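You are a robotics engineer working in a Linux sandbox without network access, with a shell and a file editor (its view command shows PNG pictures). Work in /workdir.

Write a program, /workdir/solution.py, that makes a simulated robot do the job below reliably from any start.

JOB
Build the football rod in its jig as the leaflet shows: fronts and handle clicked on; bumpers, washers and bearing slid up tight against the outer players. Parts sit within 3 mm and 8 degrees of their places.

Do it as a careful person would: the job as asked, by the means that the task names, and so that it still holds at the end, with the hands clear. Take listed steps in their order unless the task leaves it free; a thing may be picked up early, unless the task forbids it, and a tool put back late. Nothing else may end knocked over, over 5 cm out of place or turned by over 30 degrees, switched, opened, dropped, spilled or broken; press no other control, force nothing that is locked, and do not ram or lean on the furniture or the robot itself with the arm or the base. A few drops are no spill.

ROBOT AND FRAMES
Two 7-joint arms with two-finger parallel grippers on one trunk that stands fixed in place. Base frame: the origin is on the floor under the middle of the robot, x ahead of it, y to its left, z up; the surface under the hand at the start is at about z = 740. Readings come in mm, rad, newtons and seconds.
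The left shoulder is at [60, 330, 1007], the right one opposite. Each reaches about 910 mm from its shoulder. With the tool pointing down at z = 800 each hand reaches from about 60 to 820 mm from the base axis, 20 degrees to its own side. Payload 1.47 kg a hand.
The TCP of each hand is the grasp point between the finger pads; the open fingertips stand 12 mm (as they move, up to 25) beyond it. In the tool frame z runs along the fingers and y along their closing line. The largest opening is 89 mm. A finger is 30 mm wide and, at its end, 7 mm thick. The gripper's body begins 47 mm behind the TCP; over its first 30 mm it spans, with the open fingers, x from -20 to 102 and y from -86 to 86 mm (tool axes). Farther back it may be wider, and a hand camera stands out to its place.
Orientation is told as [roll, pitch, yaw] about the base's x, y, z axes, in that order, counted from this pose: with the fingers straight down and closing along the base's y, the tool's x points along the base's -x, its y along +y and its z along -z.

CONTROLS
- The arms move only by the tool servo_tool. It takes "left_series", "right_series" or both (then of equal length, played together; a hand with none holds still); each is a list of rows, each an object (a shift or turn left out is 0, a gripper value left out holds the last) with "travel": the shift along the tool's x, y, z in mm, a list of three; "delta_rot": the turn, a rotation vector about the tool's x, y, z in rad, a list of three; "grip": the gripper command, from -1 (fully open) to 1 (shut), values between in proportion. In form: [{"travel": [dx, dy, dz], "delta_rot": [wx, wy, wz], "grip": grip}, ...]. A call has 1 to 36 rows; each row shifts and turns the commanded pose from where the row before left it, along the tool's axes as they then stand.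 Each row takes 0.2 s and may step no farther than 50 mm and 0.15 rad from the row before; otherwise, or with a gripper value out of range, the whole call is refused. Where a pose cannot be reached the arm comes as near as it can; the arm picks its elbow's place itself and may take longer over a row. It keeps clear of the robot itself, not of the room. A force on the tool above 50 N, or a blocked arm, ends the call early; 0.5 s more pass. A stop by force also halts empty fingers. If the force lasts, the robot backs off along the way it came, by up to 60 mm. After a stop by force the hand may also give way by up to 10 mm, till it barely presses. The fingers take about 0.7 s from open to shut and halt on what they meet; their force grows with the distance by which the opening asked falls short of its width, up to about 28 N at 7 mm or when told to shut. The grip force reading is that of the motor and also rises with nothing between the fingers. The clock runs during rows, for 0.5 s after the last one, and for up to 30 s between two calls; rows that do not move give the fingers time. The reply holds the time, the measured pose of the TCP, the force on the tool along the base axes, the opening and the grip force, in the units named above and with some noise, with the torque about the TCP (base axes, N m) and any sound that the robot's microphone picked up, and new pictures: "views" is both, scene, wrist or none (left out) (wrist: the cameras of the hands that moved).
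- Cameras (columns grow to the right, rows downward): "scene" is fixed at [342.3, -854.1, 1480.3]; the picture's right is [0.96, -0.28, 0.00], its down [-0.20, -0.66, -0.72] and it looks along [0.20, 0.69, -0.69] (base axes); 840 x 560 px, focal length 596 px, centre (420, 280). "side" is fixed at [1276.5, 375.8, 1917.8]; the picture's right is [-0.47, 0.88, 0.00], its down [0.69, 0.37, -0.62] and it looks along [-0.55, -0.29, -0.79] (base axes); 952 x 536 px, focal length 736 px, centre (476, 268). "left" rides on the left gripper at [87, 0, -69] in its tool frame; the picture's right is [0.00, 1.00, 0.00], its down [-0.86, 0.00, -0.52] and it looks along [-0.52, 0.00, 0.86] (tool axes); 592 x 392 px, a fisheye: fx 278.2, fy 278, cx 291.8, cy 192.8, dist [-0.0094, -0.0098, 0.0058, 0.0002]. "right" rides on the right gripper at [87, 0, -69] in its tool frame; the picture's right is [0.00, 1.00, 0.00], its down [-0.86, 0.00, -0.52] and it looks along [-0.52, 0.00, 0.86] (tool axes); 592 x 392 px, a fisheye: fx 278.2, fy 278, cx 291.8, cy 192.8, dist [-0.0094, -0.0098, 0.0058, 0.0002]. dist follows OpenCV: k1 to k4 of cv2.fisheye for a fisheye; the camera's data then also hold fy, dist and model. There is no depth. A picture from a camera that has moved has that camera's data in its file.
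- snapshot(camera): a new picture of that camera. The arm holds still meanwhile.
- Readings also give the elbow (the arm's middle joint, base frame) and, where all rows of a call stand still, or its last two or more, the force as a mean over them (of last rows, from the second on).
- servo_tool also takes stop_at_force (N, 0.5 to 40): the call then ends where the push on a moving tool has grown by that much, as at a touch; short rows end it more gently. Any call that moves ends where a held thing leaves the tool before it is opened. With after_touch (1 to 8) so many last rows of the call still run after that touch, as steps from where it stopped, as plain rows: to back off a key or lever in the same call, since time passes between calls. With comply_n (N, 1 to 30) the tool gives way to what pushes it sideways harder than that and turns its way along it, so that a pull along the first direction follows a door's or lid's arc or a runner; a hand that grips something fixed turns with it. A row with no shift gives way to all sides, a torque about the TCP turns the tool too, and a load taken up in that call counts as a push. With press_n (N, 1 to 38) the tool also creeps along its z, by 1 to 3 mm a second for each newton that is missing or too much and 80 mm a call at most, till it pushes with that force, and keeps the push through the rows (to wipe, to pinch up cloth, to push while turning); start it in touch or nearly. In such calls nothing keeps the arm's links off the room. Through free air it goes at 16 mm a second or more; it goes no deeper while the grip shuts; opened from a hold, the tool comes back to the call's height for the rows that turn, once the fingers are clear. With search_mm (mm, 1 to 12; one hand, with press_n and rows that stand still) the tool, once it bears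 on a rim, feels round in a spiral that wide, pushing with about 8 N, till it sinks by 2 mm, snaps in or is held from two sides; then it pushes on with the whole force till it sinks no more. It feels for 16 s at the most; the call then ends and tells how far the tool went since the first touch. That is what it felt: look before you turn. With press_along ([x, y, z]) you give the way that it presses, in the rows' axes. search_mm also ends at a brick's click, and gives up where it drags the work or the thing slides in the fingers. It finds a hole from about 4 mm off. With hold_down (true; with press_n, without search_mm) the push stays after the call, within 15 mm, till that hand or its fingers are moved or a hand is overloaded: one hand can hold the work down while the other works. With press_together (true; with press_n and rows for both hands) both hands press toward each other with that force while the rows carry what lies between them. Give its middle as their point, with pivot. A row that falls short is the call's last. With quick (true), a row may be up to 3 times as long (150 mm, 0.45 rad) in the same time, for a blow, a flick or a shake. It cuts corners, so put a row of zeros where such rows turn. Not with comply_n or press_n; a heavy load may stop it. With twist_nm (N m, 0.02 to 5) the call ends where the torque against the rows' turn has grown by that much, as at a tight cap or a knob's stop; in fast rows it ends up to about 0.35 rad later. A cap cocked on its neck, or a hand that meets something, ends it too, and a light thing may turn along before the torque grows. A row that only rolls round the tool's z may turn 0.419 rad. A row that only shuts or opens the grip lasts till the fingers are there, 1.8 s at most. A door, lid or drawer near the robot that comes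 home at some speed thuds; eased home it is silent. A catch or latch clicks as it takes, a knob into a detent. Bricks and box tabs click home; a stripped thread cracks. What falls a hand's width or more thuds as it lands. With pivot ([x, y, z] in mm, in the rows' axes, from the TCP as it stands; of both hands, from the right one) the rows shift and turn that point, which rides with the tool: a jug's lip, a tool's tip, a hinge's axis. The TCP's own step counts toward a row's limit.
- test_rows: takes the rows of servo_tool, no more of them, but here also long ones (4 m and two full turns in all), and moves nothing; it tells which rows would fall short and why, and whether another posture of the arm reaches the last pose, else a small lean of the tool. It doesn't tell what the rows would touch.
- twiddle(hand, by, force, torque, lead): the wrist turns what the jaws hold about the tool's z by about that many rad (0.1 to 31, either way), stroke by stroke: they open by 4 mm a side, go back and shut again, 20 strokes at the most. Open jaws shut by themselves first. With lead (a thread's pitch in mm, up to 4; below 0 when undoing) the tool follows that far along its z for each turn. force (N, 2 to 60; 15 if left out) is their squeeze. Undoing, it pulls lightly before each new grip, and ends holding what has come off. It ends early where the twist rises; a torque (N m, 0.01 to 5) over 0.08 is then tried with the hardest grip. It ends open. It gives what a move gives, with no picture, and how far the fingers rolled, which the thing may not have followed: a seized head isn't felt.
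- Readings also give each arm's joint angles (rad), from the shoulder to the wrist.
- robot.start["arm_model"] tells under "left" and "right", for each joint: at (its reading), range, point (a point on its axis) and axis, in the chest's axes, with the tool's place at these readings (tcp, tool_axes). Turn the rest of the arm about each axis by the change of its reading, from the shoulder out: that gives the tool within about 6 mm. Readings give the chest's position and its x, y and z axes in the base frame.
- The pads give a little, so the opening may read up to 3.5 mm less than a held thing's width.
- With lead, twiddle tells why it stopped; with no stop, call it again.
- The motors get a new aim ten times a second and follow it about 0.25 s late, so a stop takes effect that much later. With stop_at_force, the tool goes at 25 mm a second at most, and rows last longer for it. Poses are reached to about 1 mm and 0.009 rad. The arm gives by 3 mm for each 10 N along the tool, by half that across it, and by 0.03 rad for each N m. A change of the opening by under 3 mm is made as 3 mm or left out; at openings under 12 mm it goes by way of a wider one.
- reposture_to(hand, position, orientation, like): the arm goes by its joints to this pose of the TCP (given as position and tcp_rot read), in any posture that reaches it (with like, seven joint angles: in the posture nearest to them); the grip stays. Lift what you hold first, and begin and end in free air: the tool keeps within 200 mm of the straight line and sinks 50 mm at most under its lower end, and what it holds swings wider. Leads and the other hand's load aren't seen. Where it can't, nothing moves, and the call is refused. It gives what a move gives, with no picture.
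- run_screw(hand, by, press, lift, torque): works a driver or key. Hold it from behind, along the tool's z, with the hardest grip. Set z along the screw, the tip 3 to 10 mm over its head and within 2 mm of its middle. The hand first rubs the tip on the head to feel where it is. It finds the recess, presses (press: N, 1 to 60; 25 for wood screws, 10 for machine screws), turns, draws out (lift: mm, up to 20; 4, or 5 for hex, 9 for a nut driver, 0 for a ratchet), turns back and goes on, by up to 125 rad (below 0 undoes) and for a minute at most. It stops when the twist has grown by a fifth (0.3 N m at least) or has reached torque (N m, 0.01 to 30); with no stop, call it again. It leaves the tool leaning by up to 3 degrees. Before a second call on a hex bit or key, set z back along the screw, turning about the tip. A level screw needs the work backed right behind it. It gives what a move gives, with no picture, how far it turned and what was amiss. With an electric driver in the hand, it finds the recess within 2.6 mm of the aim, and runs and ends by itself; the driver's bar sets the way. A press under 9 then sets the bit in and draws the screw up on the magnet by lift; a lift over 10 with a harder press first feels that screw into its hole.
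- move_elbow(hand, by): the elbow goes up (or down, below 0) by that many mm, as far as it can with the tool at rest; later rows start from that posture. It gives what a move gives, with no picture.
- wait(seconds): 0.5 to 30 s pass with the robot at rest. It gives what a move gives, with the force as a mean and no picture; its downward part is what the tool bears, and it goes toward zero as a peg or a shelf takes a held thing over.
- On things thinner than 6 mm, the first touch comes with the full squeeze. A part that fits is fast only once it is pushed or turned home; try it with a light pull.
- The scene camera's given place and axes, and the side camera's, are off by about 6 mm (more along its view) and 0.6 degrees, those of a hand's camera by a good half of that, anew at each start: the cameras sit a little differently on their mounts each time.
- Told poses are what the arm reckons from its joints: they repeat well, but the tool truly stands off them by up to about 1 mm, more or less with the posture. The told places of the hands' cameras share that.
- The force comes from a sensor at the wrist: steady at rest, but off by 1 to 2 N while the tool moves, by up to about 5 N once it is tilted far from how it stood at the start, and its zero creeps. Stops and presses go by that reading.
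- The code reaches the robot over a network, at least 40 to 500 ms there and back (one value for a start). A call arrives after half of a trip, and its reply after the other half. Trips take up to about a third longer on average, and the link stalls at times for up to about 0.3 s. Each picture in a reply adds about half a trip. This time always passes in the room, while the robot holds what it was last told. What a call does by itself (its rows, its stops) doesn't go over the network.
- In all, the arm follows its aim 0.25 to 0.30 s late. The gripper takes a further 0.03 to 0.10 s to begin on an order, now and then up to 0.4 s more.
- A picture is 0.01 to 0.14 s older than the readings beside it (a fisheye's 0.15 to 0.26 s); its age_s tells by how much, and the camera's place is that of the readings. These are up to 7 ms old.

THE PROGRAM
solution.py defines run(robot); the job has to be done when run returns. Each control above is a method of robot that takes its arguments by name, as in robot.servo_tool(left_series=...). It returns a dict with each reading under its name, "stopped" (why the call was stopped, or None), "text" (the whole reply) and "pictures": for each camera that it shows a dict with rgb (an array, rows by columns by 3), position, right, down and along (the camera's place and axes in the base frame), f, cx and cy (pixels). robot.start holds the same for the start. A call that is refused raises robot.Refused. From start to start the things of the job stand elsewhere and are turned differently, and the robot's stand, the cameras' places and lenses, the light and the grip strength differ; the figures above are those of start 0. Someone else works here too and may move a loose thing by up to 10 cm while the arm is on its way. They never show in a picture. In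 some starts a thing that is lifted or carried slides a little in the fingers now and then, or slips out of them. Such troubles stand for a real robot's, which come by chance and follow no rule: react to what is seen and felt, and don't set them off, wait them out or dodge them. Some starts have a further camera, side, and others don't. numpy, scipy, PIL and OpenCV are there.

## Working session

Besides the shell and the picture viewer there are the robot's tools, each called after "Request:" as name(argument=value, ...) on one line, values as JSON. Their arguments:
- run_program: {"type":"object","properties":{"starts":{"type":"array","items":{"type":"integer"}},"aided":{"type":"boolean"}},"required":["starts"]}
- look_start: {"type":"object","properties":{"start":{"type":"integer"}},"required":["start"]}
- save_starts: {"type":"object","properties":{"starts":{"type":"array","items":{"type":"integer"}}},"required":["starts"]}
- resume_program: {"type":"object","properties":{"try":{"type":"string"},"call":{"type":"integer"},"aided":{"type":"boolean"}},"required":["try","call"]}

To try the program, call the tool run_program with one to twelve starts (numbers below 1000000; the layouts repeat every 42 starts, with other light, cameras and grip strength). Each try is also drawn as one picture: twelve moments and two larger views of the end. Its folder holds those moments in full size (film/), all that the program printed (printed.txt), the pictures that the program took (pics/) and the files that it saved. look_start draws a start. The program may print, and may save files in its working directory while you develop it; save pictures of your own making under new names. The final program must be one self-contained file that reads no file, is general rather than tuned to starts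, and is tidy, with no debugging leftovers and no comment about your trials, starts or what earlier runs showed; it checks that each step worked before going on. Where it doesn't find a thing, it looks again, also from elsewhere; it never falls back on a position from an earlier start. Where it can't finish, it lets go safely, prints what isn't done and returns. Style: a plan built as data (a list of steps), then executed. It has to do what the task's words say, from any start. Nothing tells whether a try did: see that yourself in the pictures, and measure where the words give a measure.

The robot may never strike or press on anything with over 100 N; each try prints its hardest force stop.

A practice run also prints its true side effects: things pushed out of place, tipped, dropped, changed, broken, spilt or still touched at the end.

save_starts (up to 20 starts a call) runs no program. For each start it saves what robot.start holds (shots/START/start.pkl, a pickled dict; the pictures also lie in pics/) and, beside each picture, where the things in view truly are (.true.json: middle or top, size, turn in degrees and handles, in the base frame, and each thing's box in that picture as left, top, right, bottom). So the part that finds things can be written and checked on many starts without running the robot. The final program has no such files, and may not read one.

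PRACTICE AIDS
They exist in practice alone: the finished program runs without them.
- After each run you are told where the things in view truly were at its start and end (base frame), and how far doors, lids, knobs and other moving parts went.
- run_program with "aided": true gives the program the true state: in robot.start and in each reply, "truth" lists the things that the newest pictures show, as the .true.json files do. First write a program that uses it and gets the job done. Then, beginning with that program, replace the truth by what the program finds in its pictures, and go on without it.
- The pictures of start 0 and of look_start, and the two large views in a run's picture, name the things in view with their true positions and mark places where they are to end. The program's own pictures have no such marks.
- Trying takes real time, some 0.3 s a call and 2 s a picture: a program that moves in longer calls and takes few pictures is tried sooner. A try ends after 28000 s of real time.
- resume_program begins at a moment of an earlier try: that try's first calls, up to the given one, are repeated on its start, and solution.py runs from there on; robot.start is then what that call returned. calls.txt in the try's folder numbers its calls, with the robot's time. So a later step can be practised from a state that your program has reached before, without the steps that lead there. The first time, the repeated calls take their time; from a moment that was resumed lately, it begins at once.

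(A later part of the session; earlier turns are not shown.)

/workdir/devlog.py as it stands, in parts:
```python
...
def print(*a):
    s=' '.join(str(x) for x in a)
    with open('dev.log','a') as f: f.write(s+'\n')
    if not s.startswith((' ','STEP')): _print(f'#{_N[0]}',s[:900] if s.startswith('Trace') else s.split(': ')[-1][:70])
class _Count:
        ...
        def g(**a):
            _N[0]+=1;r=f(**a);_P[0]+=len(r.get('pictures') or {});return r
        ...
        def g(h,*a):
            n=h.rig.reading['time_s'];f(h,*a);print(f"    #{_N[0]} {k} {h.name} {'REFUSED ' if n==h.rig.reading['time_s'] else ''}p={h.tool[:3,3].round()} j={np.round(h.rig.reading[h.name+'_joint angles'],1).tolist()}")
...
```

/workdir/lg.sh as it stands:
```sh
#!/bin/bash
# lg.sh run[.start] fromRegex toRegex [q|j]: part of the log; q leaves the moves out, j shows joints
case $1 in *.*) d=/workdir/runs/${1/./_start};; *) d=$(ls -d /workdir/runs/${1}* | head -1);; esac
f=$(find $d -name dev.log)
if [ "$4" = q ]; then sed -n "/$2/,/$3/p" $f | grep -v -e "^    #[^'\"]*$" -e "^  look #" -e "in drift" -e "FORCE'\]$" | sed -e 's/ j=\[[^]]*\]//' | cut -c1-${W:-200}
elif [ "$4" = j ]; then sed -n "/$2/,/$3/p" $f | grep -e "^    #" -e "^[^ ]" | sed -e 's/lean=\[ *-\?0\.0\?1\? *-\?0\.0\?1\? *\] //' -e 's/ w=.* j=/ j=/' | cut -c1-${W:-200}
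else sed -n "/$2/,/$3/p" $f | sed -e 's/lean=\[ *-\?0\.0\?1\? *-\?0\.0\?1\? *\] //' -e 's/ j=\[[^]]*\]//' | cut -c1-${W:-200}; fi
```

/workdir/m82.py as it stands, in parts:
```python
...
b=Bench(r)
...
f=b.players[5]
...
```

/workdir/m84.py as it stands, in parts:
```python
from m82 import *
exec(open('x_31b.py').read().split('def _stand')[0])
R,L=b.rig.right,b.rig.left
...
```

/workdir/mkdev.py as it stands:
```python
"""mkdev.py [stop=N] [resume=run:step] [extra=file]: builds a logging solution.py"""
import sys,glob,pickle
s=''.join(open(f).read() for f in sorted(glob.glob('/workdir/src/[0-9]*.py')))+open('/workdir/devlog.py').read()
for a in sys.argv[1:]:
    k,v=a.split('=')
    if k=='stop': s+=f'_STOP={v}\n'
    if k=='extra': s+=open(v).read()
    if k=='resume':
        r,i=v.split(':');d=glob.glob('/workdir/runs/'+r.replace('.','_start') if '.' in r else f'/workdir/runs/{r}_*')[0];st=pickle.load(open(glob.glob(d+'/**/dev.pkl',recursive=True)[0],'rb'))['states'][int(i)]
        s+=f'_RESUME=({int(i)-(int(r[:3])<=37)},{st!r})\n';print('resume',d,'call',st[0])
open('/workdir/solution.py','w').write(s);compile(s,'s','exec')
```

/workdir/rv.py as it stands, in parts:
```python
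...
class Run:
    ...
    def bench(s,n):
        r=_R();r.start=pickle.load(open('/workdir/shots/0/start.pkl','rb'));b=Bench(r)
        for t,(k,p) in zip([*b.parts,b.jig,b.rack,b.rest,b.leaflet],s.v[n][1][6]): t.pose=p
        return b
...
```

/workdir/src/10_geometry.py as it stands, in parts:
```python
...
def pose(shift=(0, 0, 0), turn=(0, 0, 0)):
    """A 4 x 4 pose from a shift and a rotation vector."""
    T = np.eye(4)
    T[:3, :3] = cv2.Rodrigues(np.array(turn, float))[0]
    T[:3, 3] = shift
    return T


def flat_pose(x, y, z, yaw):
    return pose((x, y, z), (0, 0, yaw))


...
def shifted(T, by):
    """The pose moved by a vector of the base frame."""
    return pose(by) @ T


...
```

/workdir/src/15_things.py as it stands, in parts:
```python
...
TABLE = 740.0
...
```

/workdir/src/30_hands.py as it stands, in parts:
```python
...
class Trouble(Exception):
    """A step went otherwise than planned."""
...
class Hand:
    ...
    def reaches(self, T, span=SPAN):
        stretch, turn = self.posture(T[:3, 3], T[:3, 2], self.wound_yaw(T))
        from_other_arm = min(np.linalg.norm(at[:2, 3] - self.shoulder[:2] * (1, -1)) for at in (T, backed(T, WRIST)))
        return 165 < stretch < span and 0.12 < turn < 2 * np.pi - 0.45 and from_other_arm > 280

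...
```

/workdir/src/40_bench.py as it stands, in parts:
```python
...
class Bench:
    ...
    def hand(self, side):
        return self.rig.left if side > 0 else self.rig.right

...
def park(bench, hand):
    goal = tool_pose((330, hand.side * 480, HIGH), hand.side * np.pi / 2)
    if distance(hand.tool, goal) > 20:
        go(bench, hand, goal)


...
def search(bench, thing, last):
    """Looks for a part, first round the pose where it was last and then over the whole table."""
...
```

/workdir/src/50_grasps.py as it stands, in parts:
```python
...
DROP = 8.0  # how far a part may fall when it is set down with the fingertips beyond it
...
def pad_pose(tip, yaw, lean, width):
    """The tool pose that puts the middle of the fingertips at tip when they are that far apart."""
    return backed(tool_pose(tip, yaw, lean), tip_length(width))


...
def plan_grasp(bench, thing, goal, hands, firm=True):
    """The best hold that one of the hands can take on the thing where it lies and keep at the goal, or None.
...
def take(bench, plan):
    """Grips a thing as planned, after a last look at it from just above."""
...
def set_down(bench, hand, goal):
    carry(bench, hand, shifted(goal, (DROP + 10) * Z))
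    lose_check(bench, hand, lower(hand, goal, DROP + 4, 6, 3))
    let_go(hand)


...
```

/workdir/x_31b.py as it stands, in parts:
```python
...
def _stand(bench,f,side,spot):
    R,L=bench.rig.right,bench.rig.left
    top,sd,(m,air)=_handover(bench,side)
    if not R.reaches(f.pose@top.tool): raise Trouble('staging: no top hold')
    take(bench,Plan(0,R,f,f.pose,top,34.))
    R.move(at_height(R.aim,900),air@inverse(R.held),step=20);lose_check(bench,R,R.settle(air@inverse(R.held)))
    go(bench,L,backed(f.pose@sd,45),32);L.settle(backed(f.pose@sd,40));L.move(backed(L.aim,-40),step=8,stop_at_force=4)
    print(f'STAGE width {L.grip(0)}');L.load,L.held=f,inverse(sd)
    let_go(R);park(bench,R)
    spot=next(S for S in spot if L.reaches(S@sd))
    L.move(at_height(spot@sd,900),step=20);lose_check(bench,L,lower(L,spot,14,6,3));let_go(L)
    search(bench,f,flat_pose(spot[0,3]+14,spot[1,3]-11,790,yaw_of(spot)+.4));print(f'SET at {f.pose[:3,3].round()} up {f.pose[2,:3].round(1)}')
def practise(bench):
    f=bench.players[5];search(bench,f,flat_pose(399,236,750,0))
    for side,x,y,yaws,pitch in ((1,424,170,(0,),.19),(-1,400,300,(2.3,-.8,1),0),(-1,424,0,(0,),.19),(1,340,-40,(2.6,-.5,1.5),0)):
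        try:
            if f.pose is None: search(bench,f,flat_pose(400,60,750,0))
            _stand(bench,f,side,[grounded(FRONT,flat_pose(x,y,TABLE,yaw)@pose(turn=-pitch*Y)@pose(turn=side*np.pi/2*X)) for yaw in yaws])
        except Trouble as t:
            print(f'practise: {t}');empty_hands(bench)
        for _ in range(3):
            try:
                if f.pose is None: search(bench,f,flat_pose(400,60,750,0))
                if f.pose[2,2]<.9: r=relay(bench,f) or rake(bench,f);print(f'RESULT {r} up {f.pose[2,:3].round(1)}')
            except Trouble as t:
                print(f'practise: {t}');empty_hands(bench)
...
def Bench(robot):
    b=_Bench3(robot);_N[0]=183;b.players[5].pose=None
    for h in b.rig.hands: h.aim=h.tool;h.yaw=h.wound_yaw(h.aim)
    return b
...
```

```bash
cd /workdir && python - <<'EOF'
s=open('x_31b.py').read()
s=s.replace("""    if not R.reaches(f.pose@top.tool): raise Trouble('staging: no top hold')
""","""    if not R.reaches(f.pose@top.tool):
        S=flat_pose(380,60,TABLE,np.pi*(side<0)+.6);p=plan_grasp(bench,f,shifted(S,DROP*Z),bench.rig.hands,firm=False)
        if p: take(bench,p);set_down(bench,p.hand,S);search(bench,f,S);park(bench,p.hand)
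    if not R.reaches(f.pose@top.tool): raise Trouble('staging: no top hold')
""").replace("f=bench.players[5];search(bench,f,flat_pose(399,236,750,0))","f=bench.players[4];search(bench,f,f.pose)").replace("b.players[5].pose=None","b.players[5].pose=flat_pose(489.6,553.9,TABLE,-.08)")
open('x_31b.py','w').write(s)
EOF
cat x_31b.py | sed -n 5,22p; cat > m86.py <<'EOF'
from m82 import *
R,L=b.rig.right,b.rig.left
f.pose=flat_pose(489.6,553.9,TABLE,-.08);g=b.players[4];print(g.pose.round(2))
for side in (1,-1):
    S=flat_pose(380,60,TABLE,np.pi*(side<0)+.6);p=plan_grasp(b,g,shifted(S,DROP*Z),b.rig.hands,firm=False)
    top=pad_pose((-48,0,2),np.pi*(side>0),(0,0,0),22)
    print(side,p and p.hand.name,R.reaches(S@top),R.reaches(g.pose@top))
EOF
python m86.py | tail -7; python mkdev.py resume=041.31:10 extra=x_31b.py stop=11
```

```text
    sd=pose(turn=-side*np.pi/2*X)@pad_pose((18,-side*7,5),yaw,(0,0,0),HALF)
    return top,sd,(0,flat_pose(420,0,880,np.pi*(side<0))@pose(turn=side*np.pi/4*X))
def _stand(bench,f,side,spot):
    R,L=bench.rig.right,bench.rig.left
    top,sd,(m,air)=_handover(bench,side)
    if not R.reaches(f.pose@top.tool):
        S=flat_pose(380,60,TABLE,np.pi*(side<0)+.6);p=plan_grasp(bench,f,shifted(S,DROP*Z),bench.rig.hands,firm=False)
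        if p: take(bench,p);set_down(bench,p.hand,S);search(bench,f,S);park(bench,p.hand)
    if not R.reaches(f.pose@top.tool): raise Trouble('staging: no top hold')
    take(bench,Plan(0,R,f,f.pose,top,34.))
    R.move(at_height(R.aim,900),air@inverse(R.held),step=20);lose_check(bench,R,R.settle(air@inverse(R.held)))
    go(bench,L,backed(f.pose@sd,45),32);L.settle(backed(f.pose@sd,40));L.move(backed(L.aim,-40),step=8,stop_at_force=4)
    print(f'STAGE width {L.grip(0)}');L.load,L.held=f,inverse(sd)
    let_go(R);park(bench,R)
    spot=next(S for S in spot if L.reaches(S@sd))
    L.move(at_height(spot@sd,900),step=20);lose_check(bench,L,lower(L,spot,14,6,3));let_go(L)
    search(bench,f,flat_pose(spot[0,3]+14,spot[1,3]-11,790,yaw_of(spot)+.4));print(f'SET at {f.pose[:3,3].round()} up {f.pose[2,:3].round(1)}')
def practise(bench):
[531.30475673  85.67167689 740.4994177 ] [array([3.07459401, 2.8175883 , 1.54685325]), array([ 0.94267236, -0.89396001, -1.52195977])]
[[ 3.10e-01  9.50e-01  0.00e+00  6.05e+02]
 [-9.50e-01  3.10e-01  0.00e+00  3.97e+02]
 [ 0.00e+00  0.00e+00  1.00e+00  7.40e+02]
 [ 0.00e+00  0.00e+00  0.00e+00  1.00e+00]]
1 left True False
-1 left True False
resume /workdir/runs/041_start31 call 191
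```

Request:
resume_program(try="041_start31", call=183)

```text
start 31: the program ran to its end; ended at 1102 s after 215 calls; force stops 0; side effects: none; picture: runs/045_start31/film.png
truly, at the start (base frame, mm): player back middle [360.0, -177.0, 747.0], turned -52.0 degrees; player back middle [648.0, -278.0, 747.0], turned -22.0 degrees; player back middle [464.0, -335.0, 747.0], turned 68.0 degrees; football rod middle [742.0, 46.0, 772.0], turned 179.0 degrees; rod washer middle [648.0, 206.0, 764.0], turned 178.0 degrees; rod bumper middle [647.0, 156.0, 763.0], turned 178.0 degrees; rod bumper middle [645.0, 91.0, 763.0], turned 178.0 degrees; rod washer middle [644.0, 41.0, 764.0], turned 178.0 degrees; rod bearing middle [642.0, -14.0, 767.0], turned 178.0 degrees; player front middle [399.0, 236.0, 747.0], turned 172.0 degrees; player front middle [605.0, 397.0, 747.0], turned -162.0 degrees; player front middle [490.0, 554.0, 747.0], turned -95.0 degrees; rod handle middle [639.0, -129.0, 764.0], turned 178.0 degrees; fittings rack middle [642.0, 16.0, 749.0], turned -92.0 degrees; rod rest middle [741.0, 46.0, 756.0], turned -91.0 degrees
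truly, at the end (base frame, mm): player back middle [532.0, 270.0, 789.0], turned -90.0 degrees; player back middle [532.0, -100.0, 789.0], turned -90.0 degrees; player back middle [532.0, 85.0, 789.0], turned -90.0 degrees; football rod middle [546.0, -25.0, 796.0], turned 180.0 degrees; rod washer middle [648.0, 206.0, 764.0], turned 178.0 degrees; rod bumper middle [647.0, 156.0, 763.0], turned 178.0 degrees; rod bumper middle [645.0, 91.0, 763.0], turned 178.0 degrees; rod washer middle [644.0, 41.0, 764.0], turned 178.0 degrees; rod bearing middle [642.0, -14.0, 767.0], turned 178.0 degrees; player front middle [532.0, -100.0, 803.0], turned -90.0 degrees; player front middle [411.0, 24.0, 747.0], turned 164.0 degrees; player front middle [490.0, 554.0, 747.0], turned -95.0 degrees; rod handle middle [639.0, -129.0, 764.0], turned 178.0 degrees
#230 STAGE width 14.0
#249 SET at [424. 170. 762.] up [0.2 1.  0. ]
#270 RESULT True up [0. 0. 1.]
#286 STAGE width 14.0
#303 SET at [401. 300. 757.] up [ 0. -1. -0.]
#323 RESULT True up [ 0. -0.  1.]
#345 STAGE width 14.0
#359 the front slipped out of the fingers
#374 the front could not be carried on (out of reach)
#393 the front is not where it was
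#395 the fingers have no room beside the front
#398 click the middle front on; click the left front on; slide the left bum
```

```bash
cd /workdir && W=170 ./lg.sh 045.31 "STEP" "zzz" q | grep -v -e "fit rack" -e "fit rest" | head -120
```

```text
STEP 10 practise after call 183 t=461 cpu=1
  candidates: [[605.0, 396.0, 740.0], [606.0, 397.0, 753.0], [613.0, 395.0, 757.0]] (5s)
  examine: front at [604.3 396.1 740.1] x[ 0.32 -0.95 -0.  ] y[0.95 0.32 0.  ]  (22s)
  plan_grasp: left front [604. 396.] cost 0.38 tool [ 8.  0. 27.] [ 0. -0.  0.] yaw 3.1 open 48.0
  fit front in refit a=0.90/298 d=[-0.2  0.2 -0.1] [-0.1 -0.  -0.2] at [604.1 396.3 740. ] 
  fit front in refit a=0.89/300 d=[-0.2  0.2 -0.1] [-0.1 -0.  -0.2] at [604.1 396.3 740. ] 
  lower: high 0.1
  candidates: [[380.0, 61.0, 740.0], [380.0, 61.0, 753.0]] (3s)
  examine: front at [380.6  61.1 740.1] x[ 0.83  0.56 -0.  ] y[-0.56  0.83  0.  ]  (20s)
  fit front in refit a=0.86/352 d=[-0.7  0.5  0.2] [ 0.  -0.  -0.1] at [379.8  61.5 740.3] 
  fit front in refit a=0.85/351 d=[-0.7  0.5  0.2] [ 0.  -0.  -0.1] at [379.8  61.5 740.3] 
STAGE width 14.0
  lower: high 3.7
  candidates: [[421.0, 170.0, 756.0], [421.0, 156.0, 756.0]] (2s)
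  examine: front at [424.4 169.7 762. ] x[0.98 0.   0.19] y[-0.19  0.    0.98]  (19s)
SET at [424. 170. 762.] up [0.2 1.  0. ]
  plan_grasp: right front [424. 170.] cost 0.60 tool [12. 30.  7.] [-1.57 -0.    0.  ] yaw 3.1 open 28.0
  fit front in refit a=0.60/147 d=[-1.2  0.6  0. ] [ 0.   0.  -0.1] at [423.3 170.3 762. ] 
  fit front in refit a=0.60/147 d=[-1.1  0.6  0. ] [ 0.   0.  -0.1] at [423.3 170.3 762. ] 
  lower: high 0.7
  candidates: [[353.0, 46.0, 742.0], [354.0, 46.0, 757.0], [351.0, 48.0, 756.0]] (3s)
  examine: front at [352.6  45.1 740.2] x[0.07 1.   0.  ] y[-1.    0.07  0.  ]  (8s)
  relay: True (12s)
RESULT True up [0. 0. 1.]
  fit front in refit a=0.83/214 d=[0.2 0.3 0.1] [ 0.   0.  -0.1] at [352.7  45.4 740.3] 
  fit front in refit a=0.82/214 d=[0.2 0.3 0.1] [ 0.   0.  -0.1] at [352.7  45.4 740.3] 
STAGE width 14.0
  lower: high 0.2
  candidates: [[401.0, 300.0, 757.0], [392.0, 291.0, 757.0]] (4s)
  examine: front at [400.9 299.7 757.1] x[-0.67  0.74  0.02] y[-0.01  0.01 -1.  ]  (20s)
SET at [401. 300. 757.] up [ 0. -1. -0.]
  plan_grasp: left front [401. 300.] cost 0.13 tool [ 12. -30.   7.] [ 1.57 -0.    0.  ] yaw 3.1 open 28.0
  fit front in refit a=0.76/152 d=[-0.5  1.1  0. ] [-0.   0.   0.2] at [400.4 300.8 757.1] 
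  fit front in refit a=0.76/152 d=[-0.5  1.1 -0. ] [-0.   0.   0.2] at [400.4 300.8 757.1] 
  lower: high 4.5
  candidates: [[350.0, 45.0, 740.0], [351.0, 45.0, 754.0], [351.0, 45.0, 757.0]] (3s)
  examine: front at [349.7  44.8 740. ] x[0.03 1.   0.  ] y[-1.    0.03 -0.  ]  (10s)
  relay: True (13s)
RESULT True up [ 0. -0.  1.]
  fit front in refit a=0.81/215 d=[-0.2  0.3  0.1] [ 0.   0.  -0.2] at [349.5  45.1 740. ] 
  fit front in refit a=0.78/215 d=[-0.2  0.3  0.1] [ 0.   0.  -0.2] at [349.5  45.1 740. ] 
STAGE width 14.0
    #351 948s l n=28  p=[410.1 14.8 906.4] yaw=2.43 lean=[-0.61 -0.04] w=0.0 g=20.3 F=[-0.6 0.0 0.5] ['heard: thud', 'stopped in row 7 (left hand): the held thing left th
  lower: high -6.2
  candidates: [[432.0, -33.0, 761.0], [431.0, -34.0, 756.0], [431.0, -33.0, 740.0]] (3s)
  examine: front at [432.  -32.6 761.9] x[-0.5  -0.86 -0.09] y[-0.84  0.51 -0.19]  (18s)
practise: the front slipped out of the fingers
  plan_grasp: right front [432. -33.] cost 5.77 tool [ 30.  -0. -12.] [ 0.    2.04 -0.  ] yaw 3.1 open 40.0
  fit front in refit a=0.80/167 d=[-0.3 -0.2  0. ] [ 0.  -0.  -0.2] at [431.7 -32.7 762. ] 
  fit front in refit a=0.78/167 d=[-0.3 -0.2  0. ] [ 0.  -0.  -0.2] at [431.7 -32.7 762. ] 
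    #369 1020s r n=36  p=[370.0 53.9 853.3] yaw=-1.95 lean=[ 0.34 -0.39] w=35.2 g=27.6 F=[-0.5 -0.4 -0.5] ['right hand out of reach, approached as far as the arm can: row
    #371 1024s r n=18  p=[371.0 54.0 853.1] yaw=-1.95 lean=[ 0.34 -0.39] w=35.2 g=27.5 F=[0.1 0.0 -0.4] ['right hand out of reach, approached as far as the arm can: row 1
    #373 1026s r n=18  p=[371.1 53.9 853.1] yaw=-1.95 lean=[ 0.34 -0.39] w=35.2 g=28.1 F=[-0.2 -0.2 0.1] ['right hand out of reach, approached as far as the arm can: row 
practise: the front could not be carried on (out of reach)
    #375 1029s r n=18  p=[371.8 52.3 853.2] yaw=-1.95 lean=[ 0.34 -0.39] w=35.2 g=28.2 F=[0.1 0.0 0.1] ['right hand out of reach, approached as far as the arm can: row 1 
    #377 1032s r n=18  p=[372.1 51.6 853.0] yaw=-1.96 lean=[ 0.33 -0.38] w=34.8 g=27.7 F=[-0.1 -0.3 0.0] ['right hand out of reach, approached as far as the arm can: row 
    #379 1035s r n=18  p=[372.4 50.7 854.1] yaw=-1.96 lean=[ 0.33 -0.38] w=34.8 g=28.0 F=[-0.1 -0.1 -0.1] ['right hand out of reach, approached as far as the arm can: row
    #381 1038s r n=25 saf p=[373.5 48.6 843.9] yaw=-1.96 lean=[ 0.33 -0.38] w=34.8 g=27.8 F=[-0.3 0.0 -0.4] ['right hand out of reach, approached as far as the arm can: r
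  plan_grasp: right front [386.  62.] cost 3.00 tool [ 12.  -0. -12.] [ 0.    2.04 -0.  ] yaw 3.1 open 48.0
  fit front in refit a=0.07/176 d=[ 3.1  2.1 -0. ] [-0.   0.   1.4] at [389.6  63.9 817. ] 
  fit front in refit a=0.03/173 d=[ 2.4 -0.6  0. ] [-0.   0.   0.7] at [388.9  61.2 817. ] 
  candidates: [[410.0, 25.0, 742.0], [410.0, 25.0, 742.0], [411.0, 24.0, 751.0]] (4s)
  examine: front at [410.1  24.4 740.5] x[-0.27 -0.96  0.  ] y[ 0.96 -0.27 -0.  ]  (21s)
practise: the front is not where it was
  fit front in refit a=0.93/351 d=[-0.   0.1  0.3] [-0.  0.  0.] at [410.1  24.5 740.7] 
  fit front in refit a=0.93/353 d=[0.  0.1 0.3] [-0.  0.  0.] at [410.1  24.6 740.7] 
practise: the fingers have no room beside the front
STEP 11 click the middle front on after call 395 t=1091 cpu=172
Not done: click the middle front on; click the left front on; slide the left bumper on; slide the right bumper on; slide the left washer on; slide the right washer on; sl
```

```bash
cd /workdir && f=$(find runs/045_start31 -name dev.log); grep -n -E "^    #(36[0-9]|37[0-9]|38[0-6]) " $f | cut -c1-420; sed -n 60,150p src/50_grasps.py; sed -n 1,94p src/30_hands.py
```

```text
238:    #360 995s l n=3  p=[432.3 -3.2 979.7] yaw=1.57 lean=[ 0. -0.] w=60.0 g=0.0 F=[-0.4 0.0 -0.9] j=[0.6 0.1 0.1 1.9 -0.0 1.2 -0.8] 
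239:    #361 swing left p=[330. 481. 980.] j=[-0.5, -0.6, -0.0, 2.5, -0.0, 1.2, -2.1]
240:    #362 999s l n=1  p=[330.2 479.2 979.9] yaw=1.57 lean=[-0. -0.] w=60.0 g=0.0 F=[-0.5 -0.1 -0.8] j=[-0.5 -0.6 -0.0 2.5 -0.0 1.2 -2.1] 
241:    #363 swing right p=[ 285. -281.  980.] j=[0.8, -1.0, -0.4, 2.7, -0.3, 1.4, -2.6]
242:    #364 1008s r n=25  p=[396.3 -92.6 795.6] yaw=-2.11 lean=[ 0.95 -0.56] w=40.0 g=0.1 F=[-0.1 0.0 -0.2] j=[2.0 -1.5 -2.0 2.9 0.1 -0.8 -1.8] 
246:    #366 1010s r n=1  p=[399.4 -89.5 793.7] yaw=-2.11 lean=[ 0.94 -0.56] w=40.0 g=0.0 F=[-0.2 -0.2 -0.2] j=[2.0 -1.5 -2.0 2.9 0.1 -0.8 -1.8] 
247:    #367 1012s r n=5 saf p=[417.0 -58.6 774.6] yaw=-2.11 lean=[ 0.94 -0.56] w=40.0 g=0.0 F=[-0.2 -0.3 -0.2] j=[2.2 -1.6 -2.0 2.8 0.1 -0.8 -1.8] 
248:    #368 1014s r n=1  p=[416.8 -58.7 774.8] yaw=-2.11 lean=[ 0.94 -0.56] w=35.2 g=27.4 F=[-0.4 -0.2 0.0] j=[2.2 -1.6 -2.0 2.8 0.1 -0.8 -1.8] 
249:    #369 1020s r n=36  p=[370.0 53.9 853.3] yaw=-1.95 lean=[ 0.34 -0.39] w=35.2 g=27.6 F=[-0.5 -0.4 -0.5] j=[3.1 -1.2 -1.6 2.2 1.4 -1.3 -2.1] ['right hand out of reach, approached as far as the arm can: row 26 (row 26: joint 1 at its end (1 is at the sho']
250:    #370 ease_arm right p=[371.  54. 853.] j=[3.1, -1.1, -1.6, 2.2, 1.4, -1.2, -2.1]
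251:    #371 1024s r n=18  p=[371.0 54.0 853.1] yaw=-1.95 lean=[ 0.34 -0.39] w=35.2 g=27.5 F=[0.1 0.0 -0.4] j=[3.1 -1.1 -1.6 2.2 1.4 -1.2 -2.1] ['right hand out of reach, approached as far as the arm can: row 1 (row 1: joint 1 at its end (1 is at the shoul']
252:    #372 ease_arm right p=[371.  54. 853.] j=[3.1, -1.1, -1.6, 2.2, 1.4, -1.2, -2.1]
253:    #373 1026s r n=18  p=[371.1 53.9 853.1] yaw=-1.95 lean=[ 0.34 -0.39] w=35.2 g=28.1 F=[-0.2 -0.2 0.1] j=[3.1 -1.1 -1.6 2.2 1.4 -1.2 -2.1] ['right hand out of reach, approached as far as the arm can: row 1 (row 1: joint 1 at its end (1 is at the shoul']
254:    #374 ease_arm right p=[371.  54. 853.] j=[3.1, -1.1, -1.6, 2.2, 1.4, -1.2, -2.1]
256:    #375 1029s r n=18  p=[371.8 52.3 853.2] yaw=-1.95 lean=[ 0.34 -0.39] w=35.2 g=28.2 F=[0.1 0.0 0.1] j=[3.1 -1.1 -1.6 2.2 1.4 -1.2 -2.1] ['right hand out of reach, approached as far as the arm can: row 1 (row 1: joint 1 at its end (1 is at the shoul']
257:    #376 ease_arm right p=[372.  52. 853.] j=[3.1, -1.1, -1.6, 2.2, 1.4, -1.2, -2.1]
258:    #377 1032s r n=18  p=[372.1 51.6 853.0] yaw=-1.96 lean=[ 0.33 -0.38] w=34.8 g=27.7 F=[-0.1 -0.3 0.0] j=[3.1 -1.1 -1.6 2.2 1.4 -1.2 -2.1] ['right hand out of reach, approached as far as the arm can: row 1 (row 1: joint 1 at its end (1 is at the shoul']
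259:    #378 ease_arm right p=[372.  52. 853.] j=[3.1, -1.1, -1.6, 2.2, 1.4, -1.2, -2.1]
260:    #379 1035s r n=18  p=[372.4 50.7 854.1] yaw=-1.96 lean=[ 0.33 -0.38] w=34.8 g=28.0 F=[-0.1 -0.1 -0.1] j=[3.1 -1.1 -1.6 2.2 1.4 -1.2 -2.1] ['right hand out of reach, approached as far as the arm can: row 1 (row 1: joint 1 at its end (1 is at the shoul']
261:    #380 ease_arm right p=[372.  50. 854.] j=[3.1, -1.1, -1.6, 2.2, 1.4, -1.2, -2.1]
262:    #381 1038s r n=25 saf p=[373.5 48.6 843.9] yaw=-1.96 lean=[ 0.33 -0.38] w=34.8 g=27.8 F=[-0.3 0.0 -0.4] j=[3.1 -1.1 -1.6 2.2 1.4 -1.2 -2.1] ['right hand out of reach, approached as far as the arm can: row 3 (row 3: joint 1 at its end (1 is at the shoul']
263:    #382 1040s r n=1  p=[373.5 48.6 844.1] yaw=-1.96 lean=[ 0.33 -0.38] w=46.4 g=0.1 F=[-0.2 -0.1 -0.1] j=[3.1 -1.1 -1.6 2.2 1.4 -1.2 -2.1] 
264:    #383 1041s r n=3  p=[356.6 34.9 883.5] yaw=-1.96 lean=[ 0.33 -0.39] w=46.4 g=0.0 F=[-0.1 -0.2 0.4] j=[3.0 -1.1 -1.5 2.2 1.5 -1.3 -2.1] 
266:    #384 1043s r n=3  p=[357.5 35.0 980.4] yaw=-1.96 lean=[ 0.33 -0.39] w=46.4 g=0.0 F=[0.0 -0.4 -0.2] j=[2.9 -0.8 -1.4 2.0 1.8 -1.2 -2.3] 
267:    #385 swing right p=[274. -30. 980.] j=[0.9, -0.3, 0.0, 2.4, 0.0, 1.1, 0.0]
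268:    #386 1050s r n=7  p=[365.5 47.2 873.2] yaw=-1.96 lean=[ 0.33 -0.39] w=46.8 g=0.0 F=[0.0 0.3 0.3] j=[0.8 0.0 0.1 2.5 -0.6 0.1 0.2] 
    aheads = (0, -12, 12, -26, 26) if kind is HANDLE else {best_ahead, 0, -6, -9, -12, 10}
    holds = list(product((0, -0.2, 0.2, 0.35, 0.5, 0.7, 0.9, 1.1, 1.3), (best_deep, 4, 2.5), aheads))
    if kind is WASHER:
        holds += [(1.3, 0.3, 11), (0.85, 0.5, 13.5)]
    for lean, deep, ahead in holds:
        tool = tool_pose((0, 0, 0), -np.pi / 2, lean * X) @ pose((-ahead, 0, deep - tip_length(width)))
        cost = abs(lean) + 0.15 * (best_deep - deep) + 0.04 * abs(ahead - best_ahead)
        grasps.append(Grasp(cost, tool, width, firm=kind is not BUMPER or ahead >= 0))
    if kind is WASHER:
        tool = tool_pose((0, 0, 0), np.pi / 2, 0.5 * X) @ pose((14.4, 0, 1.4 - tip_length(width)))
        grasps.append(Grasp(2.5, tool, width, firm=False))
    if kind is not HANDLE:
        length = 2.0 * kind.half_length
        for aside, deep in product((0, -8, 8), (2, -5)):
            tool = pad_pose((aside, 0, -deep), 0, (0, 0, 0), length)
            grasps.append(Grasp(1 + 0.03 * abs(aside) - 0.04 * deep, tool, length, firm=False))
    return grasps


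def same_poses(thing):
    """The poses that a part can be said to have once it is gripped, each with the cost of a hold from its top."""
    if thing.kind in (BACK, FRONT):
        flat = levelled(thing.kind, thing.pose)
        return [(0, thing.pose)] + [(0.5, flat)] * int(0.08 < angle_between(flat, thing.pose) < 0.5)
    options = []
    for end in (1,) if thing.kind is HANDLE else (1, -1):
        axis = end * thing.pose[:3, 1]
        level = abs(axis[2]) < 0.8
        T = thing.pose.copy()
        T[:3, 0] = unit(np.cross(axis, Z if level else X))
        T[:3, 1], T[:3, 2] = axis, np.cross(T[:3, 0], axis)
        rolls = (0, -0.15, 0.15, -0.3, 0.3, -0.5, 0.5) if level else np.arange(24) * np.pi / 12
        options += [(1.5 * abs(roll) * level, T @ pose(turn=roll * Y)) for roll in rolls]
    return options


def open_gap(T, width, room):
    """How much room the fingers have at T, on their way there and while they shut, at the best of two openings."""
    shut = clearance(T @ gripper_boxes(round(width)), room, 6)
    if shut < 0.5:
        return shut, width

    def gap(opening):
        return min(shut, *(clearance(backed(T, by) @ gripper_boxes(round(opening)), room, 6) for by in (0, 20, HOVER)))

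    return max((gap(opening), opening) for opening in (width + 6, width + 14))


def plan_grasp(bench, thing, goal, hands, firm=True):
    """The best hold that one of the hands can take on the thing where it lies and keep at the goal, or None.

    A firm hold can push the thing along the rod. Holds like those tried before count as worse."""
    grasps = player_grasps(thing.kind) if thing in bench.players else ring_grasps(thing.kind)
    room, poses, best = bench.room(thing), same_poses(thing), None
    options = [(cost + grasp.cost, hand, stance, grasp)
               for grasp in grasps if goal[2, :3] @ grasp.tool[:3, 2] < -0.2 and grasp.firm >= firm
               for cost, stance in poses if stance[2, :3] @ grasp.tool[:3, 2] < -0.4 for hand in hands]
    for cost, hand, stance, grasp in sorted(options, key=lambda option: option[0]):
        if best and cost >= best.cost:
            break
        pick = stance @ grasp.tool
        if hand.reaches(pick) and hand.reaches(backed(pick, HOVER), SPAN + 6) and hand.reaches(goal @ grasp.tool):
            gap, opening = open_gap(pick, grasp.width, room)
            if gap >= 0.5:
                gap = min(gap, clearance(goal @ grasp.tool @ gripper_boxes(round(grasp.width + 6)), room, 6))
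            cost += 0.5 * max(2 - gap, 0) + 0.2 * (opening < grasp.width + 10) + 0.0005 * hand.stretch(pick)
            cost += 0.8 * sum(max(abs(hand.winding(T)) - 0.6, 0) for T in (pick, goal @ grasp.tool))
            cost += 0.8 * sum(other is hand and distance(T, pick) < 8 and angle_between(T, pick) < 0.15
                              for other, T in bench.tried)
            if gap >= 0.5 and (not best or cost < best.cost):
                best = Plan(cost, hand, thing, stance, grasp, opening)
    return best


def free_spots(bench, thing, attitudes):
    """Poses in the given attitudes on the bare table in front of the jig, where both hands reach."""
    others, (x, y) = bench.boxes(thing), bench.jig.pose[:2, 3]
    places = [(x - back, y / 2 + aside, TABLE)
              for aside, back in product((0, 60, -60, 130, -130, 220, -220), (180, 240))]
    free = [place for place in places if clearance(pose(place) @ round_boxes(10, -60, 60)[:1], others, 80) > 50]
    return [grounded(thing.kind, flat_pose(*place, yaw) @ T) for place in free[:2] for T in attitudes
            for yaw in (np.pi / 2, -np.pi / 2, 0, np.pi)]


def lies_flat(thing):
    return np.ptp(box_corners(thing.pose @ thing.kind.boxes)[:, 2]) < 6


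def touch_down(hand, goal):
    """Feels straight down for the table, which the fingertips are to touch at the goal."""
    hand.settle(shifted(goal, 4 * Z))


# ---------------------------------------------------------------- the hands

OPEN = 88.8
SPAN = 636.0
FOLDED = 260.0
UPPER_ARM, FOREARM, WRIST = 297.0, 351.0, 247.0
CAMERA = np.array([87.0, 0.0, -69.0])


class Trouble(Exception):
    """A step went otherwise than planned."""


def tip_length(width):
    """How far the fingertips stand beyond the TCP at an opening."""
    return np.sqrt(55.0 ** 2 - (width / 2 - 9.0) ** 2) - 29.9


def finger_boxes(width):
    """The fingers, their links and the palm, in the tool's frame."""
    half, tip = width / 2, tip_length(width)
    parts = [((-15, 15), (half, half + 7), (tip - 10, tip)), ((-15, 15), (half, half + 12), (tip - 45, tip - 10)),
             ((-16, 16), (half - 2, half + 24), (tip - 60, tip - 45)),
             ((-18, 18), (0, half + 45), (tip - 105, tip - 60))]
    return np.array([box(xs, side * np.array(ys), zs) for xs, ys, zs in parts for side in (-1, 1)])


@lru_cache(64)
def gripper_boxes(width):
    body = [box((-20, 102), (-50, 50), (-77, -47)), box((-45, 110), (-52, 52), (-140, -77)),
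            box((-60, 60), (-60, 60), (-300, -140))]
    return np.concatenate([finger_boxes(width), body])


def tool_pose(position, yaw, lean=(0, 0, 0)):
    """Fingers down, turned by yaw and then leant by a rotation vector of the base frame."""
    return pose(position, lean) @ pose(turn=(0, 0, yaw)) @ TOOL_DOWN


def lean_of(axis):
    about = np.cross(-Z, axis)
    return unit(about) * np.arctan2(np.linalg.norm(about), -axis[2])


def yaw_and_lean(T):
    lean = lean_of(T[:3, 2])
    return yaw_of(pose(turn=-lean) @ T @ TOOL_DOWN), lean


class Hand:
    """One arm with its gripper and camera. load is the thing it holds, held that thing's pose in the tool's frame."""

    def __init__(self, rig, name):
        self.rig, self.name = rig, name
        self.side = 1 if name == "left" else -1
        self.shoulder = np.add(rig.reading["chest position"], rig.reading["arm_model"][name]["point"][0])
        self.mount, self.balance = np.eye(4), white_balance(rig.reading["pictures"][name])
        self.load, self.held = None, None
        self.aim = self.tool
        self.yaw = self.wound_yaw(self.aim)

    @property
    def tool(self):
        turn = Rotation.from_euler("xyz", self.rig.reading[self.name + "_tcp_rot"]).as_rotvec()
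        return pose(self.rig.reading[self.name + "_position"], turn) @ TOOL_DOWN

    @property
    def width(self):
        return self.rig.reading[self.name + "_width"]

    @property
    def shut(self):
        return self.width < 2

    @property
    def grip_force(self):
        return self.rig.reading[self.name + "_grip_force"]

    @property
    def lost_load(self):
        """Whether the fingers have nothing to press on. Rubber is held too softly to tell by the force."""
        return self.shut or (self.grip_force < 3 and self.load.kind is not BUMPER)

    @property
    def force(self):
        return np.array(self.rig.reading[self.name + "_wrist_force"], float)

    @property
    def twist(self):
        """How far the upper arm is rolled from the posture with the elbow up. Rows let it drift."""
        return abs(self.rig.reading[self.name + "_joint angles"][2])
```

```bash
cd /workdir && sed -n 176,252p src/30_hands.py; grep -n "^def " src/40_bench.py; sed -n "/^def park/,/^def look_at/p" src/40_bench.py; sed -n "/^def empty_hands/,/^$/p" src/*.py; cat src/70_plan.py
```

```text
    def view(self, picture):
        return View(picture, self.balance, self.mount, self.tool @ finger_boxes(self.width))

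    def look(self):
        time.sleep(0.25)  # a picture is that much older than its readings
        self.rig.reading.update(self.rig.robot.snapshot(camera=self.name))
        return self.view(self.rig.reading["pictures"][self.name])


class Rig:
    """The robot with its latest readings."""

    def __init__(self, robot):
        self.robot, self.reading = robot, dict(robot.start)
        self.left, self.right = Hand(self, "left"), Hand(self, "right")
        self.hands = (self.left, self.right)
        self.snaps = 0

    def send(self, series, **options):
        reply = self.robot.servo_tool(**{hand.name + "_series": rows for hand, rows in series.items()}, **options)
        self.reading.update(reply)
        self.snaps += any(line.startswith("heard") and "snap" in line for line in reply["text"].splitlines())
        for hand in self.hands:
            if hand.load:
                hand.load.pose = hand.tool @ hand.held
        return reply["stopped"] or ("out of reach" if "out of reach" in reply["text"] else None)

    def grip(self, hands, width):
        self.send({hand: [{"grip": float(np.clip(1 - 2 * width / OPEN, -1, 1))}] for hand in hands})

    def move(self, goals, step=45.0, width=None, **options):
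        """Moves one hand or both through their goal poses. Returns why it was stopped, or None."""
        paths = {hand: [hand.aim] for hand in goals}
        yaws = {hand: hand.yaw for hand in goals}
        for leg in zip(*goals.values()):
            count = max(len(hand.line(paths[hand][-1], yaws[hand], goal, step)[0]) for hand, goal in zip(goals, leg))
            for hand, goal in zip(goals, leg):
                poses, yaws[hand] = hand.line(paths[hand][-1], yaws[hand], goal, step, count)
                paths[hand] += poses
        length = len(next(iter(paths.values())))
        for first in range(0, length - 1, 36):
            series = {}
            for hand, path in paths.items():
                steps = [inverse(a) @ b for a, b in zip(path[first:first + 36], path[first + 1:])]
                series[hand] = [{"travel": T[:3, 3].tolist(), "delta_rot": turn_of(T).tolist()} for T in steps]
                if width is not None:
                    series[hand][0]["grip"] = float(np.clip(1 - 2 * width / OPEN, -1, 1))
            stopped = self.send(series, **options)
            for hand, path in paths.items():
                self.track(hand, path[first:first + 37], stopped or "press_n" in options)
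            if stopped:
                return stopped
        return None

    @staticmethod
    def track(hand, path, cut_short):
        """Keeps up with where the arm is commanded to be, which its readings scatter round."""
        reached = min(range(len(path)), key=lambda i: np.linalg.norm((path[i] - hand.tool) * (100, 100, 100, 1)))
        for T in path[1:reached + 1] + [hand.tool]:
            hand.yaw += wrap(yaw_and_lean(T)[0] - hand.yaw)
        off = inverse(path[-1]) @ hand.tool
        loaded = np.linalg.norm(hand.force) > 4
        share = 1.0 if cut_short or (np.linalg.norm(off[:3, 3]) > 2.5 and not loaded) else 0.0 if loaded else 0.3
        hand.aim = path[-1] @ pose(share * off[:3, 3], share * turn_of(off))

    def settle(self, goals, tolerance=0.5):
        """Moves to the goals and trims the positions until the readings agree with them."""
        stopped = self.move({hand: [goal] for hand, goal in goals.items()}, 25.0)
        for _ in range(3):
            offs = {hand: goal[:3, 3] - hand.tool[:3, 3] for hand, goal in goals.items()}
            trims = {hand: [shifted(hand.aim, 0.6 * off)] for hand, off in offs.items()
                     if np.linalg.norm(off) > tolerance}
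            if stopped or not trims:
                break
            stopped = self.move(trims)
        return stopped
70:def at_height(T, height):
74:def high_route(bench, hand, goal, width):
88:def paint(image, points, value):
92:def height_map(boxes):
100:def carrying_map(hand, tops, poses, yaws):
118:def cell_under(T):
122:def cheapest_ways(costs, T):
132:def low_route(bench, hand, start, goal):
161:def park(bench, hand):
167:def go(bench, hand, goal, width=None):
181:def travel(bench, hand, goal, width=None):
187:def viewpoint(bench, hand, point, away, yaws, leans=(0, 0.3, 0.6)):
197:def look_at(bench, point, away, yaws=(np.pi, 0, np.pi / 2, -np.pi / 2), leans=(0, 0.3, 0.6), hands=None):
209:def turns(count, T):
213:def askew(most, step, height):
217:def stances(kind):
228:def grounded(kind, T, level=TABLE):
233:def levelled(kind, T):
241:def overviews(bench):
249:def find_jig(bench):
261:def calibrate(bench, side):
278:def measure_jig(bench):
284:def find_rack_and_rod(bench):
306:def rod_through(left, right, y):
315:def look_across_rod(bench, side, point):
320:def find_strayed_rod(bench):
344:def find_sleeve(bench):
359:def spot_players(bench, view, middle, reach):
372:def find_players(bench, kind, side):
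381:def identify(bench, thing, views, guess):
416:def examine(bench, thing, guess):
430:def candidates(bench, thing, view, middle):
441:def search(bench, thing, last):
457:def look_round(bench, point):
def park(bench, hand):
    goal = tool_pose((330, hand.side * 480, HIGH), hand.side * np.pi / 2)
    if distance(hand.tool, goal) > 20:
        go(bench, hand, goal)


def go(bench, hand, goal, width=None):
    """Takes an empty hand to a pose. A long way is made high up by the joints, as is any with a twisted arm."""
    if distance(hand.tool, goal) > 200 or hand.twist > 0.8:
        if hand.tool[2, 3] < HIGH - 30:
            hand.move(hand.drawn_in(at_height(hand.aim, HIGH)))
        if hand.tool[2, 3] > HIGH - 90:
            yaw = yaw_and_lean(goal)[0] - hand.winding(goal)
            hand.swing(hand.drawn_in(tool_pose((*backed(goal, WRIST)[:2, 3], HIGH), yaw)))
    stopped = hand.move(*high_route(bench, hand, goal, width or hand.width), width=width)
    if distance(hand.tool, goal) > 8 or angle_between(hand.tool, goal) > 0.1:
        hand.ease_arm()
        raise Trouble(f"the {hand.name} hand did not arrive ({stopped})")


def travel(bench, hand, goal, width=None):
    """Takes the hand to a pose, with the other one out of its way."""
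    park(bench, bench.hand(-hand.side))
    go(bench, hand, goal, width)


def viewpoint(bench, hand, point, away, yaws, leans=(0, 0.3, 0.6)):
    """A free tool pose from which the camera sees the point from that far away, or None."""
    outward = np.cross(unit((point - hand.shoulder) * (1, 1, 0)), Z)
    for lean, yaw in product(leans, yaws):
        T = tool_pose(point, yaw, lean * outward) @ pose(away * np.array([0.34, 0, -0.94]) - CAMERA)
        if hand.reaches(T) and clearance(T @ gripper_boxes(OPEN), bench.room(), 15) >= 15:
            return T
    return None


def look_at(bench, point, away, yaws=(np.pi, 0, np.pi / 2, -np.pi / 2), leans=(0, 0.3, 0.6), hands=None):
def empty_hands(bench):
    """Sets what a hand holds down on the free table, or else lowers it where it is till it touches, and lets go."""
    rig = bench.rig
    for hand in rig.hands:
        if hand.load and hand.lost_load:
            hand.load = None
        if hand.load not in (None, bench.rod):
            with suppress(Exception):
                put_aside(bench, hand)
    holding = [hand for hand in rig.hands if hand.load]
    if holding:
        rig.move({hand: [shifted(hand.aim, -120 * Z)] for hand in holding}, 5, stop_at_force=4)
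        for hand in holding:
            hand.load = None
        rig.grip(holding, max(hand.width for hand in holding) + 12)
        rig.move({hand: [backed(hand.aim, HOVER)] for hand in holding}, 20)



# ---------------------------------------------------------------- the plan

LEFT, RIGHT = 1, -1
ATTEMPTS = 10
Step = namedtuple("Step", "name action arguments remedy", defaults=[None])  # the remedy goes before each new attempt
PLAN = [
    Step("find the jig", find_jig, ()),
    Step("measure the jig and learn the cameras", measure_jig, (), find_jig),
    Step("find the rack and the rod", find_rack_and_rod, ()),
    Step("find the backs", find_players, (BACK, RIGHT)),
    Step("find the fronts", find_players, (FRONT, LEFT)),
    Step("lay the left back in its nest", seat_back, (NESTS[0],)),
    Step("lay the middle back in its nest", seat_back, (NESTS[1],)),
    Step("lay the right back in its nest", seat_back, (NESTS[2],)),
    Step("lay the rod over the pins", lay_rod, ()),
    Step("click the right front on", click_front, (NESTS[2],)),
    Step("click the middle front on", click_front, (NESTS[1],)),
    Step("click the left front on", click_front, (NESTS[0],)),
    Step("slide the left bumper on", fit_ring, (BUMPER, LEFT), keep_seated),
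    Step("slide the right bumper on", fit_ring, (BUMPER, RIGHT), keep_seated),
    Step("slide the left washer on", fit_ring, (WASHER, LEFT), keep_seated),
    Step("slide the right washer on", fit_ring, (WASHER, RIGHT), keep_seated),
    Step("slide the bearing on", fit_ring, (BEARING, RIGHT), keep_seated),
    Step("click the handle on", click_handle, (), keep_seated),
    Step("see that the right side is still tight", fit_ring, (BEARING, RIGHT), keep_seated),
    Step("see that the left side is still tight", fit_ring, (WASHER, LEFT), keep_seated),
]


def empty_hands(bench):
    """Sets what a hand holds down on the free table, or else lowers it where it is till it touches, and lets go."""
    rig = bench.rig
    for hand in rig.hands:
        if hand.load and hand.lost_load:
            hand.load = None
        if hand.load not in (None, bench.rod):
            with suppress(Exception):
                put_aside(bench, hand)
    holding = [hand for hand in rig.hands if hand.load]
    if holding:
        rig.move({hand: [shifted(hand.aim, -120 * Z)] for hand in holding}, 5, stop_at_force=4)
        for hand in holding:
            hand.load = None
        rig.grip(holding, max(hand.width for hand in holding) + 12)
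        rig.move({hand: [backed(hand.aim, HOVER)] for hand in holding}, 20)


def perform(bench, step):
    """Does a step, trying again from what is then seen if it goes wrong. False if it stays undone."""
    for attempt in range(ATTEMPTS):
        try:
            if attempt and step.remedy:
                step.remedy(bench)
            step.action(bench, *step.arguments)
            return True
        except Exception as trouble:
            print(f"{step.name}: {trouble}")
            empty_hands(bench)
    return False


def run(robot):
    bench = Bench(robot)
    undone = list(PLAN)
    while undone and perform(bench, undone[0]):
        undone.pop(0)
    for hand in bench.rig.hands:
        with suppress(Exception):
            park(bench, hand)
    print("Not done: " + "; ".join(step.name for step in undone) if undone else "The football rod is built.")
```

```bash
cd /workdir && sed -n 68,160p src/40_bench.py; grep -l "could not be carried on" runs/*/printed.txt; grep -c "ease_arm" $(ls runs/03[5-9]*/dev.log runs/040*/dev.log 2>/dev/null) | grep -v ":0"
```

```text
def at_height(T, height):
    return shifted(T, max(height - T[2, 3], 0) * Z)


def high_route(bench, hand, goal, width):
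    """Up, across and down, at the lowest height at which the empty hand is clear of all things."""
    start, body, room = hand.aim, hand.boxes(width), bench.room()
    for height in np.arange(min(TABLE + 125, goal[2, 3] + distance(start, goal)), TABLE + 400, 6):
        up, over = (hand.drawn_in(at_height(T, height)) for T in (start, goal))
        if all(clearance(T @ body, room, 15) >= 15 for T in [up, *hand.line(up, hand.yaw, over, 12)[0]]):
            return [T for T, beside in ((up, start), (over, goal)) if distance(T, beside) > 0.5] + [goal]
    raise Trouble("there is no free way for the hand")


CELL = 5.0
GRID = np.moveaxis(np.mgrid[150:1000:CELL, -720:680:CELL], 0, -1)


def paint(image, points, value):
    cv2.fillConvexPoly(image, cv2.convexHull(np.round(points[:, 1::-1]).astype(np.int32)), value)


def height_map(boxes):
    """The top of what stands in or close by each cell of the grid; something flat may lie anywhere."""
    tops = np.full(GRID.shape[:2], TABLE + 4, np.float32)
    for points in sorted((box_corners([B]) for B in boxes), key=lambda points: points[:, 2].max()):
        paint(tops, (points[:, :2] - GRID[0, 0]) / CELL, max(points[:, 2].max(), TABLE + 4))
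    return cv2.dilate(tops, np.ones((5, 5)))


def carrying_map(hand, tops, poses, yaws):
    """For each cell, how high the TCP must be to take these orientations, and the cost: how far the load could fall."""
    heights = []
    for B in hand.boxes(hand.width):
        outlines, shape = [box_corners([B]) @ T[:3, :3].T for T in poses], np.zeros((141, 141), np.uint8)
        for points in outlines:
            paint(shape, points / CELL + 70, 1)
        heights.append(cv2.dilate(tops, shape) - np.min(outlines, axis=(0, 1))[2] + 15)
    heights = np.max(heights, axis=0)
    near_edge = (GRID[..., 0] < 290) | (np.abs(GRID[..., 1]) > 540)
    costs = 1 + (cv2.blur(heights, (7, 7)) - heights.min()) / 6 + 3 * near_edge
    for T, yaw in zip(poses, yaws):
        stretch, turn = hand.posture(np.dstack([GRID, heights]), T[:3, 2], yaw)
        out_of_reach = np.maximum(stretch - SPAN - 4, 0) + (np.abs(turn - 3) > 3)
        costs += 30 * out_of_reach + 0.08 * np.maximum(FOLDED - stretch, 0)
    return heights.ravel(), costs.ravel()


def cell_under(T):
    return np.linalg.norm(GRID - T[:2, 3], axis=-1).argmin()


def cheapest_ways(costs, T):
    """The cost of getting from the cell under T to every cell, and the cell that each is entered from."""
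    cells = np.arange(costs.size).reshape(GRID.shape[:2])
    links = [(cells[:-1], cells[1:], 1), (cells[:, :-1], cells[:, 1:], 1),
             (cells[:-1, :-1], cells[1:, 1:], 1.41), (cells[:-1, 1:], cells[1:, :-1], 1.41)]
    graph = sum(csr_matrix((length * (costs[a] + costs[b]).ravel() / 2, (a.ravel(), b.ravel())), (costs.size,) * 2)
                for a, b, length in links)
    return dijkstra(graph, False, cell_under(T), True)


def low_route(bench, hand, start, goal):
    """The way for a loaded hand: low, round things rather than over them, turning where there is room."""
    tops = height_map(bench.boxes(hand.load))
    turning, end_yaw = hand.line(start, hand.yaw, goal, np.inf)
    turning = [start, *turning]
    yaws = np.linspace(hand.yaw, end_yaw, len(turning))
    first, swing, last = (carrying_map(hand, tops, turning[part], yaws[part])
                          for part in (np.s_[:1], np.s_[:], np.s_[-1:]))
    (coming, back), (going, on) = cheapest_ways(first[1], start), cheapest_ways(last[1], goal)
    spot = np.argmin(1.001 * coming + going + len(turning) * swing[1])

    def stand(T, cell, height):
        return shifted(T, (*GRID.reshape(-1, 2)[cell], height) - T[:3, 3])

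    def leg(T, heights, links):
        cells = [spot]
        while links[cells[-1]] >= 0:
            cells.append(links[cells[-1]])
        poses = [stand(T, cells[i], heights[cells[max(i - 3, 0):i + 4]].max()) for i in range(0, len(cells) - 2, 3)]
        return poses + [at_height(T, heights[cells[-5:]].max())]

    swung = [stand(T, spot, swing[0][spot]) for T in turning] if len(turning) > 2 else []
    path = [start]
    for T in [*leg(start, first[0], back)[::-1], *swung, *leg(goal, last[0], on)]:
        if distance(T, path[-1]) > 3 or angle_between(T, path[-1]) > 0.02:
            path.append(T)
    return path[1:] + [goal]


runs/016_start7/printed.txt
runs/021_start1/printed.txt
runs/022_start11/printed.txt
runs/028_start57/printed.txt
runs/032_start96/printed.txt
runs/038_start172/printed.txt
runs/045_start31/printed.txt
runs/038_start172/dev.log:6
```

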